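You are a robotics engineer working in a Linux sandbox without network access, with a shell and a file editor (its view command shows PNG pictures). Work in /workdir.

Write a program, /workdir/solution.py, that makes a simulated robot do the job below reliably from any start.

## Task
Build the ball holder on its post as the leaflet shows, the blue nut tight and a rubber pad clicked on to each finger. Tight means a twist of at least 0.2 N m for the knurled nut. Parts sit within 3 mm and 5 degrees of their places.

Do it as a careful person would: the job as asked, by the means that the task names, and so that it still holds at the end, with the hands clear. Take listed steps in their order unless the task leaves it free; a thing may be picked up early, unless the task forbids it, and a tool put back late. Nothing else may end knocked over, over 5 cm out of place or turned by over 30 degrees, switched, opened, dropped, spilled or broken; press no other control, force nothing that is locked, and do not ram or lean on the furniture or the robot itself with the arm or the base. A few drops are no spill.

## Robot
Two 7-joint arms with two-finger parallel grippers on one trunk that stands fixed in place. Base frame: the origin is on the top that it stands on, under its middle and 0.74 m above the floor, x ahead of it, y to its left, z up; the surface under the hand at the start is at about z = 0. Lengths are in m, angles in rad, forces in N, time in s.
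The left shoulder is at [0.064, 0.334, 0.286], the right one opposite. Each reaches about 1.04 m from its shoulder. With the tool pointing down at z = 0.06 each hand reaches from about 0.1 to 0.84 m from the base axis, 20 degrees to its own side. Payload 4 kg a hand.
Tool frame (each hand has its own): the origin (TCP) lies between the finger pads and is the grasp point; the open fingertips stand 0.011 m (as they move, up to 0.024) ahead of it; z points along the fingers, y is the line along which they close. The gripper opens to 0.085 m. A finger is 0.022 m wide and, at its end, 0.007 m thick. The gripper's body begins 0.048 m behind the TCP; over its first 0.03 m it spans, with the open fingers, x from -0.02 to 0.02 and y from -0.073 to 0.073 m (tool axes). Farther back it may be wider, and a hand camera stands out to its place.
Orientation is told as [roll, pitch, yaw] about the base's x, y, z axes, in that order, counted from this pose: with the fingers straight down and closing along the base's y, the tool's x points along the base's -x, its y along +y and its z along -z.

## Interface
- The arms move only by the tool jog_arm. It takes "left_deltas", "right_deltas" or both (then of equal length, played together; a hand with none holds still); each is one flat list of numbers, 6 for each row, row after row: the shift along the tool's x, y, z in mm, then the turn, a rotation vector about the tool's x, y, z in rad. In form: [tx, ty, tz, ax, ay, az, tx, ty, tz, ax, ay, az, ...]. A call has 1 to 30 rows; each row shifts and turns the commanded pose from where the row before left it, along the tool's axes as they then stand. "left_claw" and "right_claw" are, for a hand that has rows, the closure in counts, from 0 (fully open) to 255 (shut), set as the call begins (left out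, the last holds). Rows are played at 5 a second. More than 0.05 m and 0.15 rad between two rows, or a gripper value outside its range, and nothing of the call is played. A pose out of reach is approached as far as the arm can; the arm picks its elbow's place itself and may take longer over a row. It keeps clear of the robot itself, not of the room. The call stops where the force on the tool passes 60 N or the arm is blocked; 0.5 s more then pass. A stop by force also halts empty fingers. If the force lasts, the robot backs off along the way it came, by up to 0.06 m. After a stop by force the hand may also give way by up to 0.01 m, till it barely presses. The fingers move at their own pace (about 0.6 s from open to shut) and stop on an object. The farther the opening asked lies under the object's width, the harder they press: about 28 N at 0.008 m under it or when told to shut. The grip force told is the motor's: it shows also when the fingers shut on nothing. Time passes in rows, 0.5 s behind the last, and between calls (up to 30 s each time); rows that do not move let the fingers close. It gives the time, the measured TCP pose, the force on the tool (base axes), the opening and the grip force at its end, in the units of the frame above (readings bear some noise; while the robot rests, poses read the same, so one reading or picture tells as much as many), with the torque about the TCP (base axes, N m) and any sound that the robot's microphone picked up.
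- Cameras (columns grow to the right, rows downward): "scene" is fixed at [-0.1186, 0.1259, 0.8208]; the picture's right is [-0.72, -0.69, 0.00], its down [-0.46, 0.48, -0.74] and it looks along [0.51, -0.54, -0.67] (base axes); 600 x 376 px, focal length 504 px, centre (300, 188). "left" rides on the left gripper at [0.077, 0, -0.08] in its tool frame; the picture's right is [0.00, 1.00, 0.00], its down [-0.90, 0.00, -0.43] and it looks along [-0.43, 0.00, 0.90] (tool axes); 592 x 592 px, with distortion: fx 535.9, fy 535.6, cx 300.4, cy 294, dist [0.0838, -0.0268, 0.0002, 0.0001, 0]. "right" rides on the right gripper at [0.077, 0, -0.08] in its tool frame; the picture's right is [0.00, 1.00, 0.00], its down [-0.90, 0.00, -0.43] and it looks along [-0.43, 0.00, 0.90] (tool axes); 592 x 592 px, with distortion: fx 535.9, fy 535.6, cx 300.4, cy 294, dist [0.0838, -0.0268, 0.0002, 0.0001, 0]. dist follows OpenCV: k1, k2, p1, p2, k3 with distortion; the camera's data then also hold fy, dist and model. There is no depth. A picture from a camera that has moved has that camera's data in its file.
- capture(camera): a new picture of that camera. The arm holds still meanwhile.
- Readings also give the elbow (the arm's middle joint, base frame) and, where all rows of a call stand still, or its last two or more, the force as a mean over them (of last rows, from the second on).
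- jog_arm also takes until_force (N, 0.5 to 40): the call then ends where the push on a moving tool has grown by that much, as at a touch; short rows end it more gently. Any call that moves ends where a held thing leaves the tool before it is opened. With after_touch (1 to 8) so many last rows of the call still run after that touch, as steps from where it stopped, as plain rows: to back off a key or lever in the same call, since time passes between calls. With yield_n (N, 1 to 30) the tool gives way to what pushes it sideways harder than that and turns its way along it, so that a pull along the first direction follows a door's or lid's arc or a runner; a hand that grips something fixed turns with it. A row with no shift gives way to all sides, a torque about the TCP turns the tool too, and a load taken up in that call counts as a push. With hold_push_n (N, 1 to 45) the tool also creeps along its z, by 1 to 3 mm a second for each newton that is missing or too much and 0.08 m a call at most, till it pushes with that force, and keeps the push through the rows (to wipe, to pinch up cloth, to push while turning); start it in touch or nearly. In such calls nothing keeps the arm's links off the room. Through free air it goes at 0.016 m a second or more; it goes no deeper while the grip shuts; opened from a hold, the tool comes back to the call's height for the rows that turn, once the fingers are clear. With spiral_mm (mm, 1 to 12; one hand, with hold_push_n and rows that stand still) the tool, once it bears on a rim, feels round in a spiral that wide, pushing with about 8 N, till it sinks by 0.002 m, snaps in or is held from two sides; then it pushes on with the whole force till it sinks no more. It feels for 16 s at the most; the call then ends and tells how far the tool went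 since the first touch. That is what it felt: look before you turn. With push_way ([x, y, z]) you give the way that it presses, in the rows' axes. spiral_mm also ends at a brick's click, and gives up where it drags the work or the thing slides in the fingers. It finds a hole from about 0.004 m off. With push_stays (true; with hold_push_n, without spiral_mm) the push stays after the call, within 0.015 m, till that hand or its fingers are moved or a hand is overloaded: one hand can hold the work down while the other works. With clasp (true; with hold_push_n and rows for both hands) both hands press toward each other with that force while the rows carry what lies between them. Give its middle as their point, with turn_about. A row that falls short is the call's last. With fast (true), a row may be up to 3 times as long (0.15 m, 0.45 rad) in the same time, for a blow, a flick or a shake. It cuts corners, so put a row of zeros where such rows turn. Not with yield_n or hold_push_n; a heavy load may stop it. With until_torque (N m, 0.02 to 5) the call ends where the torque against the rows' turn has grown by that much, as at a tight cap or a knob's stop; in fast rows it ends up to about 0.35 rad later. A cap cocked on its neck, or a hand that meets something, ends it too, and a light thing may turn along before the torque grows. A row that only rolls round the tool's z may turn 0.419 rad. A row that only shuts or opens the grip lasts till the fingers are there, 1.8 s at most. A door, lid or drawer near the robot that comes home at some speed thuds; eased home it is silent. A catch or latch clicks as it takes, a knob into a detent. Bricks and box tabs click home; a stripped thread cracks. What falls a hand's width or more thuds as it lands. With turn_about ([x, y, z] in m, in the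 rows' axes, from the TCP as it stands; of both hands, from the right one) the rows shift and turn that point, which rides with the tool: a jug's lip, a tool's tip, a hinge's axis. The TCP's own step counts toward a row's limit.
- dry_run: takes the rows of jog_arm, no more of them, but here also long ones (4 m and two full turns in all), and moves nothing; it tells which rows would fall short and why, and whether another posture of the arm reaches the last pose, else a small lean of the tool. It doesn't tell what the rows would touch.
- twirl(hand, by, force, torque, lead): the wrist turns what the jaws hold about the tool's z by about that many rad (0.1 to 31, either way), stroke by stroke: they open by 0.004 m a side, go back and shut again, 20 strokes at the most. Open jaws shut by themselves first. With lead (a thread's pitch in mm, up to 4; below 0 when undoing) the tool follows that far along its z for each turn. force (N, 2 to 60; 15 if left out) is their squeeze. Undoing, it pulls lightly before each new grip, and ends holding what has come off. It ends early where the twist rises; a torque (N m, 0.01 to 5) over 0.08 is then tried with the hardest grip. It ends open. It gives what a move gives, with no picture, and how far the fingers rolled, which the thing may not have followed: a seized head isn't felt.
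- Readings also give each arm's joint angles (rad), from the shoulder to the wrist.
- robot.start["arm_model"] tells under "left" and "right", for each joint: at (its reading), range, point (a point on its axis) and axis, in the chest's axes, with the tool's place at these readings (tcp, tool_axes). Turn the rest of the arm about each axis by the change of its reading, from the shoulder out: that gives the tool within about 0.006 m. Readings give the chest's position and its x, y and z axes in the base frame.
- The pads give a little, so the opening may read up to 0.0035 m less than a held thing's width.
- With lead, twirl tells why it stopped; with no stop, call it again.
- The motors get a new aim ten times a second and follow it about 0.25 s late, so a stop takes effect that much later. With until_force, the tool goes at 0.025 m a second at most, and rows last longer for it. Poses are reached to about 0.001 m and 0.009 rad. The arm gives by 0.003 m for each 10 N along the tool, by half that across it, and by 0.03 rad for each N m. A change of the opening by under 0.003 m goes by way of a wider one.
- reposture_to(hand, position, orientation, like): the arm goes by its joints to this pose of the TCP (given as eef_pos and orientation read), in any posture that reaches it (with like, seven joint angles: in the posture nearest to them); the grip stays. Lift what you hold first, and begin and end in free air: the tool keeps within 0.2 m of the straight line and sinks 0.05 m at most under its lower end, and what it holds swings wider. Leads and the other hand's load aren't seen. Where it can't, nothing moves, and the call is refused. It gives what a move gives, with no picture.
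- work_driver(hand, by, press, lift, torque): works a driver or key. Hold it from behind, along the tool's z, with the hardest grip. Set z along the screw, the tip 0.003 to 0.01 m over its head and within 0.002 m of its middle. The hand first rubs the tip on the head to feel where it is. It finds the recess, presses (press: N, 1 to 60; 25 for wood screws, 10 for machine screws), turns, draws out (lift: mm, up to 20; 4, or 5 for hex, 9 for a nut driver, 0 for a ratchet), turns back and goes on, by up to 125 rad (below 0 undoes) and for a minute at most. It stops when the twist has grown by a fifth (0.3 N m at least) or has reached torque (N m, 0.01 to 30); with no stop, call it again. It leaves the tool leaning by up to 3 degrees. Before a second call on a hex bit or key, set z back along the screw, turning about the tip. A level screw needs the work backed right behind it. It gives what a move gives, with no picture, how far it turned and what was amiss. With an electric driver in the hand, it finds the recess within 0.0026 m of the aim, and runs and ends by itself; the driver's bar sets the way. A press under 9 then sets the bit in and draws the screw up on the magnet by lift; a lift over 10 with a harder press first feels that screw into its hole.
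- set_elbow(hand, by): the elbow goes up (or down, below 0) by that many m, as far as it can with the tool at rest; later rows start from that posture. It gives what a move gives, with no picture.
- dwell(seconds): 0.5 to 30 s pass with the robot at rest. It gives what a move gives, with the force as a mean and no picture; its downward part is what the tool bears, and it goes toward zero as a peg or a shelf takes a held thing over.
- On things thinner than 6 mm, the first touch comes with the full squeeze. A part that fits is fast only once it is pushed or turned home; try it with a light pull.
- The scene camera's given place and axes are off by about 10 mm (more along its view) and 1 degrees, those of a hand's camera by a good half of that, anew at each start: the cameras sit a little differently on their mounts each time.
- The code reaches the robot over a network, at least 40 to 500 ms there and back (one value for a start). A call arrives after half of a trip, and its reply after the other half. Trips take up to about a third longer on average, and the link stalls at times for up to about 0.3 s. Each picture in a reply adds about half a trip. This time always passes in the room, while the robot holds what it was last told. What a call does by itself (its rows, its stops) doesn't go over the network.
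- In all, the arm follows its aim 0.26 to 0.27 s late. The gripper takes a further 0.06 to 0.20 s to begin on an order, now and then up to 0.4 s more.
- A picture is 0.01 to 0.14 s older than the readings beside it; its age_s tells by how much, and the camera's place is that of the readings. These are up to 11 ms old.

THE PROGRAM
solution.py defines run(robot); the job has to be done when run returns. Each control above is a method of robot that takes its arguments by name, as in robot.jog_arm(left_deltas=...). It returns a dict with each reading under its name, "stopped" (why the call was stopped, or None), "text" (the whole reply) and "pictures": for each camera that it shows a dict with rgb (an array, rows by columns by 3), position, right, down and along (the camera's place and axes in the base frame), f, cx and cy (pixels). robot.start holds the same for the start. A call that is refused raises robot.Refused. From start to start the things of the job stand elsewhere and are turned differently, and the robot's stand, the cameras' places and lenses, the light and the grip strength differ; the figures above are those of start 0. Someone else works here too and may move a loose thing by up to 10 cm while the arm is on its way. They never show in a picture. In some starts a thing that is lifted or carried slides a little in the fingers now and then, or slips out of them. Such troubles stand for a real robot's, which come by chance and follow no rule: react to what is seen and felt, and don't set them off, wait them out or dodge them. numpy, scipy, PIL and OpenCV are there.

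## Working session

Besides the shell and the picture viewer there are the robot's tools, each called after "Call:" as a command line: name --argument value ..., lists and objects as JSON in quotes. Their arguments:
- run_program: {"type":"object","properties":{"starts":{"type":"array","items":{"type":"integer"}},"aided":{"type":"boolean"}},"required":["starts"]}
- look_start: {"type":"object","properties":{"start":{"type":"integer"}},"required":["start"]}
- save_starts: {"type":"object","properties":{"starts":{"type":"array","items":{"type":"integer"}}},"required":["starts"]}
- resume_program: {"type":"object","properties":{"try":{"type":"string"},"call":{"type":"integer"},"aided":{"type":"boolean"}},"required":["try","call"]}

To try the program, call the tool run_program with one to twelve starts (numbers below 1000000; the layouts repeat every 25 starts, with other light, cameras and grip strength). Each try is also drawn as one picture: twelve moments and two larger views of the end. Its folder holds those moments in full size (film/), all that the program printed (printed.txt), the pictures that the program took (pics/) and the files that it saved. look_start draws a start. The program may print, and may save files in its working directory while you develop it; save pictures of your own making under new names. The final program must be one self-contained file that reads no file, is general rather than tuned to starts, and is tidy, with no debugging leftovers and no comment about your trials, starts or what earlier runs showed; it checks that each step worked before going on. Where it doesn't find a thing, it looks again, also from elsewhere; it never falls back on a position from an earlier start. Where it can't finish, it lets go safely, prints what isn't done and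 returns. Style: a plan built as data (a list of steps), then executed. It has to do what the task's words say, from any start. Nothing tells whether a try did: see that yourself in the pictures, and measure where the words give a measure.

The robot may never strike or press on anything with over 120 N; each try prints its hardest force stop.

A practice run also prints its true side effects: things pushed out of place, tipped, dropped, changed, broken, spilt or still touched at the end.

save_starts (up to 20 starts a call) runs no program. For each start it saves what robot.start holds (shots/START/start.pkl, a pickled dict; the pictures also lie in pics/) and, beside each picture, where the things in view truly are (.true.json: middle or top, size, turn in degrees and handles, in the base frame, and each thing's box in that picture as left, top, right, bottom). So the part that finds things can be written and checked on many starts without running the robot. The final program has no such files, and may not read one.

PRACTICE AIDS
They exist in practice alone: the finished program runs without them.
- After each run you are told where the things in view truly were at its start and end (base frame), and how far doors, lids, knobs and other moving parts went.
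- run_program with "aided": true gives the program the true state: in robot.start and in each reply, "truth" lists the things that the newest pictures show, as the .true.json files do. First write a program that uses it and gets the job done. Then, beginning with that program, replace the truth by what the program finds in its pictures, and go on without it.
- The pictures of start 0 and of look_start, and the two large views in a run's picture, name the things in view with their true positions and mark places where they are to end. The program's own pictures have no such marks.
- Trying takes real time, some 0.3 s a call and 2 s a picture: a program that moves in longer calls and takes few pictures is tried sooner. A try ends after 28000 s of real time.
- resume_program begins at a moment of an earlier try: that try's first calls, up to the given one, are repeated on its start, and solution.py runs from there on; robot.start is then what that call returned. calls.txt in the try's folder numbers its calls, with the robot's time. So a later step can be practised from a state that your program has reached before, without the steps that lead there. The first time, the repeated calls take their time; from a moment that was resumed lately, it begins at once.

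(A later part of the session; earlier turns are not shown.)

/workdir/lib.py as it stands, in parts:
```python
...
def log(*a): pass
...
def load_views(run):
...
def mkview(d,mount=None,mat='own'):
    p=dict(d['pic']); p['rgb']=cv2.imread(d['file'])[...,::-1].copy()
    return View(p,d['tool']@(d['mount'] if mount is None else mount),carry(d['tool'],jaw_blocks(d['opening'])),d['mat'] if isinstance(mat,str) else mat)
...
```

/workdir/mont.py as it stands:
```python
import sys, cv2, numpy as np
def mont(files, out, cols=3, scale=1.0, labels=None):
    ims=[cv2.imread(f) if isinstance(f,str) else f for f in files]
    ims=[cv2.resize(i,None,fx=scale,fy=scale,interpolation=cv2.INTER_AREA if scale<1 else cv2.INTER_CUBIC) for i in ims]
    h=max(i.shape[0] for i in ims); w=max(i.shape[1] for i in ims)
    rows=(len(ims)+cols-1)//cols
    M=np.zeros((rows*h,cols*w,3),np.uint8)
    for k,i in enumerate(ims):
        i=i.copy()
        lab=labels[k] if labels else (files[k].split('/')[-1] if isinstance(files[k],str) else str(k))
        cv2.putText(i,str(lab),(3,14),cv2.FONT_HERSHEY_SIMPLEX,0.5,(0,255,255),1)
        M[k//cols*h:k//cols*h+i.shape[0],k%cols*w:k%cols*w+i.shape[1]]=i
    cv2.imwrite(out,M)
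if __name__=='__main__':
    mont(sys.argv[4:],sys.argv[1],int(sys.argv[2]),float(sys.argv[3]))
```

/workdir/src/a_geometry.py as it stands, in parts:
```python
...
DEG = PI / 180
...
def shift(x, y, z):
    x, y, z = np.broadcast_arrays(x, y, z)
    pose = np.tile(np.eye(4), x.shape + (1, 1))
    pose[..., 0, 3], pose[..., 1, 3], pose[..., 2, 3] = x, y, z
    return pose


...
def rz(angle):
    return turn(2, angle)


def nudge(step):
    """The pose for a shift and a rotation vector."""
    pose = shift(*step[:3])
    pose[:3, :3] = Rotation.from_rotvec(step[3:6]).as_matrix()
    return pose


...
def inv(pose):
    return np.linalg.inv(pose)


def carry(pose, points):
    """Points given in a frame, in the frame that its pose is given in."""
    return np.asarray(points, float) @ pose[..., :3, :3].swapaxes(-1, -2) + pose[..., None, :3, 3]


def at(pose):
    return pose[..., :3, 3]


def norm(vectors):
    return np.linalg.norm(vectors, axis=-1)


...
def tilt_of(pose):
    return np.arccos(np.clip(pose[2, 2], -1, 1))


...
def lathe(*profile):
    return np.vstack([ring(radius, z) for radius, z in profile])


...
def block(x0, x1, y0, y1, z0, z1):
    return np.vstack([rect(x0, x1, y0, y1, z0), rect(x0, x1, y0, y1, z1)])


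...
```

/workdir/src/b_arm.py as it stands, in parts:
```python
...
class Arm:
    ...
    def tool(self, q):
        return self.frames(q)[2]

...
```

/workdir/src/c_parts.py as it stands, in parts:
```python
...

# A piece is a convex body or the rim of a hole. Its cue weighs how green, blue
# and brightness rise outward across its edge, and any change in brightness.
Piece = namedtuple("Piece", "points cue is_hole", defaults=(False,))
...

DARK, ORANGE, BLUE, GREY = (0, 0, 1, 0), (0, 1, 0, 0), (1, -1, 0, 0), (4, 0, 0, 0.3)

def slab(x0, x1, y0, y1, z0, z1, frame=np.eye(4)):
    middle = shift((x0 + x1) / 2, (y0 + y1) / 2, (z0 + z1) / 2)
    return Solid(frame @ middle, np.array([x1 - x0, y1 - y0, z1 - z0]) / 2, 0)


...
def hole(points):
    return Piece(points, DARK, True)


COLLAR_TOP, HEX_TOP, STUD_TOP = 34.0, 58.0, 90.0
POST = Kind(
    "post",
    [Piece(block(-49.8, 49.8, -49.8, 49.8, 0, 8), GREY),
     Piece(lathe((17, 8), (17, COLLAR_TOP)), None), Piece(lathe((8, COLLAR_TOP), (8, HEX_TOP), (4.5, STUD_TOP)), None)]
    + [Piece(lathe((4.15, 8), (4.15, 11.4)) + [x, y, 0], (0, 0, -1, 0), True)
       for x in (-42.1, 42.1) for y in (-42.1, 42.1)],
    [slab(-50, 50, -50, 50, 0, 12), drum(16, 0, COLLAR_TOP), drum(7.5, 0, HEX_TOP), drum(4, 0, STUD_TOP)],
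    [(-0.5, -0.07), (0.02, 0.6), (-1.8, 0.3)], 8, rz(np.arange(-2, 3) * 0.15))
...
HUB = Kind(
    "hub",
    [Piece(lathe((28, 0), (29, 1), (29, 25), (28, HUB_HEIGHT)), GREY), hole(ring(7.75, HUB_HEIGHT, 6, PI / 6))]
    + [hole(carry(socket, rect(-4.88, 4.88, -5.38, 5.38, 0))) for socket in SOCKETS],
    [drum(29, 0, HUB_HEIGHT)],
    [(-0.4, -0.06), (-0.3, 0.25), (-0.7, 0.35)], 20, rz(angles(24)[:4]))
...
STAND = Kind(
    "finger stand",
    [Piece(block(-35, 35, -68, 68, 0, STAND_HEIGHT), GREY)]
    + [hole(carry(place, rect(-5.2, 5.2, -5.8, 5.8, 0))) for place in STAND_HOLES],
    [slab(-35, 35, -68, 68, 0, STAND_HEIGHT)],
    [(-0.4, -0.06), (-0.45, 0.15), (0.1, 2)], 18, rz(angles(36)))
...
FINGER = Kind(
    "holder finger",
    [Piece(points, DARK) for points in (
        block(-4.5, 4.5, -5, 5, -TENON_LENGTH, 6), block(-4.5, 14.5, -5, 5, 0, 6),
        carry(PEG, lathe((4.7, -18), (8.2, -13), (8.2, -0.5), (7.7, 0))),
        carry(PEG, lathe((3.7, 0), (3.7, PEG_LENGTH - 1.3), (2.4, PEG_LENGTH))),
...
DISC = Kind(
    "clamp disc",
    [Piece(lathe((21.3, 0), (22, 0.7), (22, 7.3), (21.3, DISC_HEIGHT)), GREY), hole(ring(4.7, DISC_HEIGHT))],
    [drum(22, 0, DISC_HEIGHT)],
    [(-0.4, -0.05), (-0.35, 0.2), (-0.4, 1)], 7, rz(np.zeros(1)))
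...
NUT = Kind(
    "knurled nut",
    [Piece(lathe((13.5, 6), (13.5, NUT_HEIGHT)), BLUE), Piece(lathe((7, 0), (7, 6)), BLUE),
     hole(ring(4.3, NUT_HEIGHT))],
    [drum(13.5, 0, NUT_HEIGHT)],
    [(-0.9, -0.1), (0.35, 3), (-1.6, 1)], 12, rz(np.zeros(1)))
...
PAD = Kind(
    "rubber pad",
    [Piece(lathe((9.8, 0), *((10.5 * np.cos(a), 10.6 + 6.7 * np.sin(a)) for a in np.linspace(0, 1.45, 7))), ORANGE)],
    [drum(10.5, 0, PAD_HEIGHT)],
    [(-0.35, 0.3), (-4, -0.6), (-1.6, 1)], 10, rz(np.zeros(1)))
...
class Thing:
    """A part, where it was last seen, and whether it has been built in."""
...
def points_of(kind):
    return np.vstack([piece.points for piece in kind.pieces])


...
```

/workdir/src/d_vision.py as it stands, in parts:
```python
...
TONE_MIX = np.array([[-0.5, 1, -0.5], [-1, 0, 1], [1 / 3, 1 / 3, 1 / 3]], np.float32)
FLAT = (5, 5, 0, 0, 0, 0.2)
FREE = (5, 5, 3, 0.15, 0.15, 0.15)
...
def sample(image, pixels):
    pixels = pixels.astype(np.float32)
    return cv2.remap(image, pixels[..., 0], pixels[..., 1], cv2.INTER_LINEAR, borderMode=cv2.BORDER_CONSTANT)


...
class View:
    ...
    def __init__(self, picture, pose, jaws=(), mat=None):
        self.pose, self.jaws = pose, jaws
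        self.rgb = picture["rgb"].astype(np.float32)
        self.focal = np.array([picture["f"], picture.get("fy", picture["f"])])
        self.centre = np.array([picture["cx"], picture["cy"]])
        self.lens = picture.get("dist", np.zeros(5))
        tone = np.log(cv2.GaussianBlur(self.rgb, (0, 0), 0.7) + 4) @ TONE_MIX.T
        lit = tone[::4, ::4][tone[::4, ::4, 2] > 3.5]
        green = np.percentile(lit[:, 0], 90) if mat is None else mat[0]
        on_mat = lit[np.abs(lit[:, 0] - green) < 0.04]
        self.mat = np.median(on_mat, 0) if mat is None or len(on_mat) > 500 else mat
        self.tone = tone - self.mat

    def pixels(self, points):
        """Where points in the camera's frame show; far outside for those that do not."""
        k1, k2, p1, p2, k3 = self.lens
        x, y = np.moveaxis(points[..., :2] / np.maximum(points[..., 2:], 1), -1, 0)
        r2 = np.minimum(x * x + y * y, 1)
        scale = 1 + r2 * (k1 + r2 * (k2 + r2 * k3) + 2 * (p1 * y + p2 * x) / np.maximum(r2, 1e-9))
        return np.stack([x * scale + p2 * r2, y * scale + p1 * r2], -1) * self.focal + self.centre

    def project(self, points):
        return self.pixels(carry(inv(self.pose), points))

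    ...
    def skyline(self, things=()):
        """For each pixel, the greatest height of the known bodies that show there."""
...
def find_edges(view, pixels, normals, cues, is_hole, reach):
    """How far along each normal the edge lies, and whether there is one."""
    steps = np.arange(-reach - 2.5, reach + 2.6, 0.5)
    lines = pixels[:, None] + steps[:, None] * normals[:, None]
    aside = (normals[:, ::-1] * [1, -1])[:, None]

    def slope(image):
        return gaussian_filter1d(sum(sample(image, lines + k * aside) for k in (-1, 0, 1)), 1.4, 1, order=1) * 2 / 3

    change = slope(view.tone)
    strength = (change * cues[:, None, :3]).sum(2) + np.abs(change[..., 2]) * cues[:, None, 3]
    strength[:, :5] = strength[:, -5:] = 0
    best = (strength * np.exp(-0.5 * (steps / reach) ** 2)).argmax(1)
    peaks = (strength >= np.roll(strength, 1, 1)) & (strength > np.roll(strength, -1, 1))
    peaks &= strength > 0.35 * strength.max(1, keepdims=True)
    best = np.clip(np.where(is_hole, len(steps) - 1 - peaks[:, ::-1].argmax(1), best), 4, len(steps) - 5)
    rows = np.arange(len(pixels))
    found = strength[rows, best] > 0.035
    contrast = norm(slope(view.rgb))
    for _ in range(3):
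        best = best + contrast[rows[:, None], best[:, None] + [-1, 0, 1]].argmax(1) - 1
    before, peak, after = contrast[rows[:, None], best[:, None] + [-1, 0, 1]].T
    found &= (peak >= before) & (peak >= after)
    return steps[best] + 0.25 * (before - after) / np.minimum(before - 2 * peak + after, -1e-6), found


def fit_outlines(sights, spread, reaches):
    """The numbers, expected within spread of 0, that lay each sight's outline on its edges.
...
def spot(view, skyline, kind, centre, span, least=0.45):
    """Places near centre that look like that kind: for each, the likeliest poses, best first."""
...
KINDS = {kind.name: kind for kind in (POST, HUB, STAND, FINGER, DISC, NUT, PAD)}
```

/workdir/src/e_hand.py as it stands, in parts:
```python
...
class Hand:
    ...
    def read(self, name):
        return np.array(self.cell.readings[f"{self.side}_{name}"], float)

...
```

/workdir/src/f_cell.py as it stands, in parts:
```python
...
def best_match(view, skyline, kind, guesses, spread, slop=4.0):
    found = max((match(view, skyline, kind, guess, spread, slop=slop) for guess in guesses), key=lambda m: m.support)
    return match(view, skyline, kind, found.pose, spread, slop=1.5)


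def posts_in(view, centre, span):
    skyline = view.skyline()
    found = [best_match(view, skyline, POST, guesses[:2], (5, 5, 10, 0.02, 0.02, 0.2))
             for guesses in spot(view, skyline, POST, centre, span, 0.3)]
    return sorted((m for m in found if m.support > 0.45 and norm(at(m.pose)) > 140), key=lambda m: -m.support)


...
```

View /workdir/view/a.png

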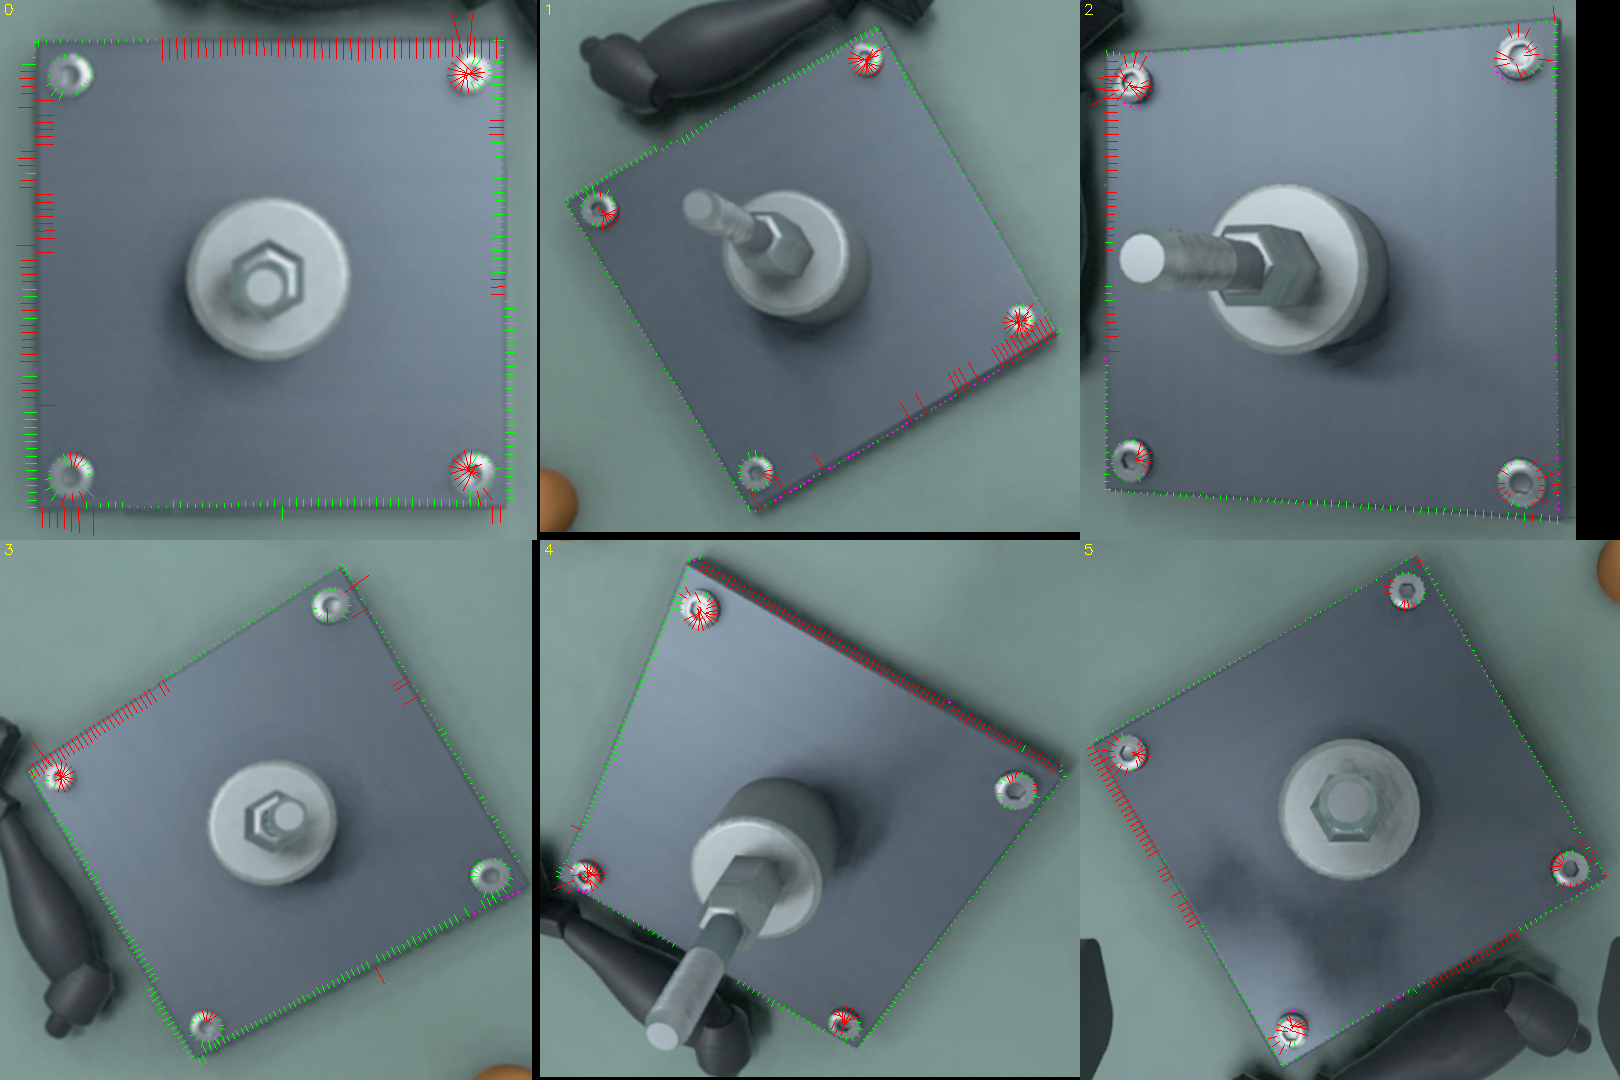

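```bash
cd /workdir && python - <<'E'
p='src/c_parts.py'; s=open(p).read()
s=s.replace('''# A piece is a convex body or the rim of a hole. Its cue weighs how green, blue
# and brightness rise outward across its edge, and any change in brightness.''','''# A piece is a convex body or the rim of a hole. Its cue is the mix of red, green
# and blue that rises outward across its edge.''')
s=s.replace("DARK, ORANGE, BLUE, GREY = (0, 0, 1, 0), (0, 1, 0, 0), (1, -1, 0, 0), (4, 0, 0, 0.3)","DARK, ORANGE, BLUE, GREY = (0.33, 0.33, 0.33), (-1, 0, 1), (0, 1, -1), (-1.5, 3, -1.5)")
a=s.index("    [Piece(block(-49.8"); b=s.index("    [slab(-50, 50")
s=s[:a]+'''    [Piece(block(-50, 50, -50, 50, 0, 8), GREY),
     Piece(lathe((16, 8), (16, COLLAR_TOP - 1), (15, COLLAR_TOP)), ORANGE, True),
     Piece(lathe((8, COLLAR_TOP), (8, HEX_TOP), (4.5, STUD_TOP)), None)],
'''+s[b:]
open(p,'w').write(s)
p='src/d_vision.py'; s=open(p).read()
a=s.index("    def slope(image):"); b=s.index("    strength[:, :5]")
s=s[:a]+'''    colours = sum(sample(view.rgb, lines + k * aside) for k in (-1, 0, 1)) / 3
    strength, contrast = gaussian_filter1d(([np.log(colours + 6), colours] * cues[:, None]).sum(-1), 1.6, order=1) * 2
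'''+s[b:]
s=s.replace("    contrast = norm(slope(view.rgb))\n","").replace("strength[rows, best] > 0.035","strength[rows, best] > 0.025")
s=s.replace("        self.tone = tone - self.mat\n","        self.tone = tone - self.mat\n        self.rgb[..., 1] *= np.exp(MAT_GREEN - self.mat[0])\n")
s=s.replace("FLAT = (","MAT_GREEN = 0.135\nFLAT = (")
open(p,'w').write(s)
E
cat > t2.py <<'E'
from lib import *
import lib
def calib(ds,kind,post):
    vs=[mkview(d) for d in ds]; mount=ds[0]['mount']; tools=[d['tool'] for d in ds]
    ss=[posts_in(v,at(post),130)[0] for v in vs]
    def pf(tool,n): return inv(tool@mount@nudge(n[:6]))@shift(*n[6:8],0)@post@rz(n[8])
    c=POST.pieces[0].points
    rough=least_squares(lambda n:np.ravel([v.pixels(carry(pf(t,n),c))-v.project(carry(m.pose,c)) for v,t,m in zip(vs,tools,ss)]),np.zeros(9),loss='soft_l1',x_scale='jac').x
    def go(kind):
        fine,sup,_=fit_outlines([(v,v.skyline(),kind,lambda n,t=t:pf(t,rough+n)) for v,t in zip(vs,tools)],(3,3,3,.01,.01,.01,3,3,.02),(5,4,3,2.5,2.5))
        return np.r_[(rough+fine)*[1,1,1,1e3,1e3,1e3,1,1,1e3],sup]
    return [go(k) for k in kind]
P={0:(315,-480),5:(315,20),7:(265,-130),8:(315,-480),20:(315,20),21:(215,20)}
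K=[POST,POST._replace(pieces=[POST.pieces[0],POST.pieces[1]._replace(cue=None,is_hole=False),POST.pieces[2]]),POST._replace(pieces=[Piece(np.vstack([block(-49.5,49.5,-49.5,49.5,0,8),block(-50,50,-50,50,0.5,7.5)]),GREY),POST.pieces[1]._replace(cue=None,is_hole=False),POST.pieces[2]])]
R=[];M={}
for r,p in P.items():
    D=load_views(f'008_start{r}')
    for side in('right','left'):
        ds=[d for d in D if d['side']==side and d['mat'] is None]
        if ds: R.append(calib(ds,K,shift(*p,0))); print(r,side,R[-1][0]); M[r,side]=ds[0]['mount']@nudge(R[-1][0][:6]*[1,1,1,1e-3,1e-3,1e-3])
R=np.array(R); pickle.dump(M,open('M8.pkl','wb'))
for k in range(len(K)): print(R[:,k,6:].mean(0),R[:,k,6:].std(0),(R[:,k,:6]-R[:,0,:6]).mean(0))
E
python t2.py
```

```text
0 right [ -9.71  -1.84  -7.16 -12.01  -3.74  -7.77   0.08  -0.3    2.42   0.81]
5 right [-1.83  0.25 10.93  6.2  10.29 -0.2   0.14 -0.35  0.89  0.79]
5 left [-4.34  0.44 -3.31  1.88 -1.66 -1.91  0.03 -0.19 -0.7   0.82]
7 right [ -6.19  -3.89 -11.96  -0.66  -2.2    2.19   0.21   0.04   0.09   0.89]
7 left [-1.74  1.38 -5.68  5.91  3.44 -1.1   0.24 -0.17  0.92  0.86]
8 right [ 3.68 -0.65 -1.1  -7.41  5.77  6.68 -0.02 -0.24  0.25  0.82]
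20 right [-0.44  2.08  7.09  5.06  1.13  5.32  0.21 -0.27 -1.47  0.78]
20 left [  1.61  -5.16 -10.1    1.49   7.9   15.     0.24  -0.36  -0.22   0.81]
21 right [-4.41  9.23 -8.81 -4.02 -1.56 -6.49  0.1  -0.22 -1.59  0.83]
21 left [ 0.52 -0.57 -2.94  6.02 -5.61 10.53  0.07 -0.25 -1.16  0.83]
[ 0.13 -0.23 -0.06  0.82] [0.09 0.11 1.19 0.03] [0. 0. 0. 0. 0. 0.]
[ 0.15 -0.24  0.17  0.9 ] [0.09 0.11 1.21 0.02] [-0.   -0.01 -0.08 -0.04  0.01 -0.21]
[ 0.08 -0.24 -0.17  0.91] [0.08 0.1  0.99 0.02] [-0.07  0.03  0.45  0.18  0.28  0.16]
```

```bash
cd /workdir && python - <<'E'
p='src/c_parts.py'; s=open(p).read()
a=s.index("    [Piece(block(-50"); b=s.index("    [slab(-50, 50")
s=s[:a]+'''    [Piece(np.vstack([block(-49.5, 49.5, -49.5, 49.5, 0, 8), block(-50, 50, -50, 50, 0.5, 7.5)]), GREY),
     Piece(lathe((16, 8), (16, COLLAR_TOP)), None), Piece(lathe((8, COLLAR_TOP), (8, HEX_TOP)), None),
     Piece(lathe((4.2, HEX_TOP), (4.2, STUD_TOP)), None)],
'''+s[b:]
open(p,'w').write(s)
E
cat > det.py <<'E'
from lib import *
def finds(view,kind,things,centre,span):
    sk=view.skyline(things); out=[]
    for guesses in spot(view,np.where(sk>25,sk,0),kind,centre,span):
        mid=carry(guesses[0],points_of(kind)).mean(0); floor=max(sample(sk,view.project(mid[None])[None])[0,0],0)
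        ray=at(view.pose)-mid; lift=shift(*(ray*floor/ray[2]))
        m=best_match(view,sk,kind,lift@np.array(guesses),FREE if kind is FINGER else FLAT)
        out.append(m)
    return out
if __name__=='__main__':
    P={0:(315,-480),5:(315,20),7:(265,-130),8:(315,-480),20:(315,20),21:(215,20)}; M=pickle.load(open('M8.pkl','rb'))
    from collections import defaultdict
    G=defaultdict(list); B=defaultdict(list); miss=[]; FS=[]
    for r,p in P.items():
        for j,d in enumerate([d for d in load_views(f'008_start{r}') if d['mat'] is not None]):
            v=mkview(d,M[r,d['side']]@shift(0,0,0.45)); things=[Thing(POST,shift(*p,0))]; tr=d['truth']; tr=tr['things'] if isinstance(tr,dict) else tr
            t0=time.time(); got=[]
            for kind in (STAND,HUB,FINGER,DISC,NUT,PAD):
                for m in finds(v,kind,things,at(v.pose),300):
                    c=carry(m.pose,[[31.5,0,18]] if kind is FINGER else [[0,0,0]])[0]
                    T=[t for t in tr if t['name'].endswith(kind.name) and norm(np.array(t['centre'][:2])*1000-c[:2])<12]
                    if T:
                        got.append(T[0]); e=c-np.array(T[0]['centre'])*1000
                        if kind is FINGER: e=np.r_[e,tilt_of(m.pose)/DEG-T[0]['tilt']]; FS.append((r,j,m,T[0],e))
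                        else: e=np.r_[e[:2],0,0]
                        G[kind.name].append(np.r_[m.support,m.seen,e])
                        if m.support>0.55 and kind in(STAND,HUB): things.append(Thing(kind,m.pose))
                    else: B[kind.name].append((r,j,round(float(m.support),2),round(float(m.seen),2),c.round().tolist()))
            for t in tr:
                if any(t['name'].endswith(k) for k in KINDS) and t not in got and 'box' in t:
                    x0,y0,x1,y1=t['box']
                    if min(x0,y0)>6 and max(x1,y1)<586 and not(y1>350 and (x0<160 or x1>440)): miss.append((r,j,t['name'],t['box']))
    print('time per view',time.time()-t0)
    for k in G:
        a=np.array(G[k]); g=a[a[:,1]>0.8]; print(k,len(a),len(g),'support',np.percentile(g[:,0],[0,10,50]),'err sd',g[:,2:].std(0),'mean',g[:,2:].mean(0),'max',abs(g[:,2:]).max(0))
        print('   false',len(B[k]),sorted(B[k],key=lambda b:-b[2])[:4])
    print('missed',miss); pickle.dump([(r,j,tuple(m),T,e) for r,j,m,T,e in FS],open('FS.pkl','wb'))
    for r,j,m,T,e in FS:
        if m.seen>0.8 and (abs(e[3])>15 or m.support<0.75): print(r,j,T['centre'],T['tilt'],round(m.support,2),e)
E
python det.py
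```

```text
time per view 1.6408886909484863
finger stand 28 18 support [0.7  0.87 0.99] err sd [0.57 0.58 0.   0.  ] mean [-0.37  0.03  0.    0.  ] max [1.29 1.27 0.   0.  ]
   false 59 [(21, 2, 0.93, 0.59, [290.0, 236.0, 0.0]), (20, 2, 0.92, 0.62, [390.0, 236.0, 0.0]), (5, 2, 0.87, 0.59, [390.0, 235.0, -0.0]), (0, 2, 0.84, 0.62, [377.0, -218.0, 0.0])]
hub 12 10 support [0.9  0.92 0.97] err sd [0.67 0.58 0.   0.  ] mean [-0.28 -0.11  0.    0.  ] max [1.11 1.51 0.   0.  ]
   false 56 [(7, 5, 0.25, 1.0, [561.0, -282.0, 0.0]), (0, 5, 0.23, 1.0, [591.0, -607.0, 0.0]), (0, 2, 0.22, 1.0, [586.0, -517.0, 0.0]), (5, 2, 0.21, 1.0, [598.0, -50.0, 0.0])]
holder finger 69 60 support [0.71 0.81 0.92] err sd [ 1.    0.96  2.44 12.46] mean [0.01 0.12 1.81 2.06] max [ 2.19  3.03  7.3  59.66]
   false 83 [(8, 1, 0.61, 1.0, [582.0, -93.0, 8.0]), (20, 1, 0.59, 1.0, [576.0, 409.0, 3.0]), (8, 0, 0.53, 0.42, [-4.0, -43.0, 6.0]), (0, 1, 0.51, 1.0, [548.0, -184.0, 11.0])]
rubber pad 86 79 support [0.91 1.   1.  ] err sd [0.58 0.54 0.   0.  ] mean [-0.06 -0.08  0.    0.  ] max [1.6  1.39 0.   0.  ]
   false 7 [(7, 2, 0.62, 0.6, [624.0, -119.0, 0.0]), (0, 2, 0.57, 1.0, [664.0, -448.0, 0.0]), (5, 2, 0.57, 1.0, [677.0, 21.0, 0.0]), (20, 2, 0.52, 1.0, [638.0, -42.0, 0.0])]
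clamp disc 10 8 support [0.54 0.65 0.79] err sd [0.8  0.85 0.   0.  ] mean [-1.04 -0.17  0.    0.  ] max [2.59 1.3  0.   0.  ]
   false 68 [(21, 1, 0.68, 0.56, [262.0, 600.0, 0.0]), (7, 1, 0.47, 0.41, [316.0, 382.0, 0.0]), (5, 1, 0.38, 0.67, [367.0, 526.0, 0.0]), (5, 0, 0.35, 0.66, [374.0, 524.0, 0.0])]
knurled nut 13 12 support [0.73 0.77 0.91] err sd [0.44 0.53 0.   0.  ] mean [-0.05 -0.02  0.    0.  ] max [0.82 0.96 0.   0.  ]
   false 10 [(7, 2, 0.47, 0.46, [624.0, 16.0, 0.0]), (0, 1, 0.45, 0.84, [614.0, -335.0, 0.0]), (5, 2, 0.43, 0.55, [619.0, 181.0, 0.0]), (21, 2, 0.4, 0.61, [523.0, 165.0, 0.0])]
missed []
5 2 [0.451, 0.044, 0.009] 90 0.8 [ 1.02 -0.2  -0.06 16.31]
5 3 [0.254, 0.041, 0.012] 90 0.88 [-0.48  1.07  7.3  25.51]
5 3 [0.254, 0.041, 0.012] 90 0.76 [  1.3   -0.04   0.92 -59.66]
8 0 [0.265, -0.266, 0.01] 101 0.93 [ -0.9    0.19   2.07 -23.55]
8 2 [0.491, -0.636, 0.009] 90 0.93 [-1.17 -1.79 -3.98 22.05]
8 5 [0.37, -0.754, 0.01] 77 0.71 [-0.83 -0.67  0.23  1.58]
20 3 [0.251, 0.039, 0.01] 101 0.95 [-1.13 -0.95  3.   21.25]
20 5 [0.454, -0.095, 0.01] 101 0.8 [ -0.57  -0.71   0.93 -33.23]
21 2 [0.3, 0.063, 0.01] 77 0.79 [-1.33 -0.17  1.27 28.18]
```

```bash
cd /workdir && ls && wc -l src/*.py && cat build.py dev.py
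```

```text
FS.pkl
M8.pkl
P1.pkl
P2.pkl
P3.pkl
base0.py
build.py
cal1.py
cal2.py
cal3.py
cal4.py
col.py
det.py
dev.py
fake.py
he0.pkl
kin_t.py
lib.py
mont.py
off.py
pics
runs
shots
solution.py
src
start0
t1.py
t2.py
t3.py
view
zoom.py
  140 src/a_geometry.py
  103 src/b_arm.py
  166 src/c_parts.py
  210 src/d_vision.py
  211 src/e_hand.py
  134 src/f_cell.py
    7 src/z_plan.py
  971 total
"""build.py dev [extra.py] | final"""
import glob,sys,re
s=''.join(open(f).read() for f in sorted(glob.glob('/workdir/src/*.py')))
if sys.argv[1]=='dev':
    for f in sys.argv[2:]: s+='\n\n'+open(f).read()
    s+=open('/workdir/dev.py').read()
else:
    s=''.join(l for l in s.splitlines(True) if not(l.strip().startswith('log(') or l.rstrip().endswith('# dev')))
compile(s,'solution.py','exec'); open('/workdir/solution.py','w').write(s); print(len(s.splitlines()),'lines')


# ---- dev only
import os, time, pickle, traceback
np.set_printoptions(precision=2, suppress=True, linewidth=200)
DEV = dict(calls=0, clock=0, views=[], last=None, t0=time.time())
def _fmt(a):
    if isinstance(a, (float, np.floating)): return '%.2f' % a
    if isinstance(a, (tuple, list)): return '(' + ', '.join(map(_fmt, a)) + ')'
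    return str(a)
def log(*a):
    with open('log.txt', 'a') as f: f.write('[%d %.0f] ' % (DEV['calls'], DEV['clock']) + ' '.join(map(_fmt, a)) + '\n')
def record(hand, view):
    r = DEV['last']; p = {k: v for k, v in r['pictures'][hand.side].items() if k != 'rgb'}
    with open('views.pkl', 'ab') as f:
        pickle.dump(dict(call=DEV['calls'], side=hand.side, pic=p, tool=hand.tool, mount=hand.mount, opening=hand.opening, mat=hand.mat,
                         truth=r.get('truth'), hold=hand.hold if hand.load else None, load=hand.load.kind.name if hand.load else None,
                         things=[(t.kind.name, t.pose, t.is_lost) for t in hand.cell.things]), f)
class Proxy:
    def __init__(s, r): s._r = r; s.start = r.start; s.Refused = r.Refused
    def __getattr__(s, name):
        f = getattr(s._r, name)
        def call(**k):
            DEV['calls'] += 1
            r = f(**k); DEV['last'] = r; DEV['clock'] = r.get('clock', DEV['clock'])
            with open('trace.txt', 'a') as o:
                h = k.get('hand') or k.get('camera') or ('left' if 'left_deltas' in k else 'right')
                kk = {a: (np.reshape(b, (-1, 6)).sum(0).round(2).tolist() + [len(b) // 6] if a.endswith('deltas') else np.round(b, 3).tolist() if isinstance(b, list) else b) for a, b in k.items() if a not in ('like', 'hand')}
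                o.write('[%d %.1f] %s %s' % (DEV['calls'], DEV['clock'], name, kk))
                if h + '_eef_pos' in r:
                    o.write(' -> %s w%.1f F%s M%s' % (np.array(r[h + '_eef_pos']) * 1000, r[h + '_width'] * 1000, r.get(h + '_mean force', r[h + '_wrist_force']), r[h + '_moment']))
                    if 'like' in k: o.write(' dq%.2f' % np.abs(np.array(k['like']) - r[h + '_joint angles']).max())
                    o.write(' ' + ' | '.join(l for l in r['text'].split('\n') if l and not l.startswith(('left_', 'right_', 'chest', 'clock', 'truth')))[:400])
                o.write('\n')
            return r
        return call
_run = run
def run(robot):
    c0 = time.process_time()
    try: _run(Proxy(robot))
    except Exception:
        log(traceback.format_exc()); print(traceback.format_exc()[-600:])
    print('t', DEV['clock'], 'cpu %.0f' % (time.process_time() - c0), 'calls', DEV['calls'])
```

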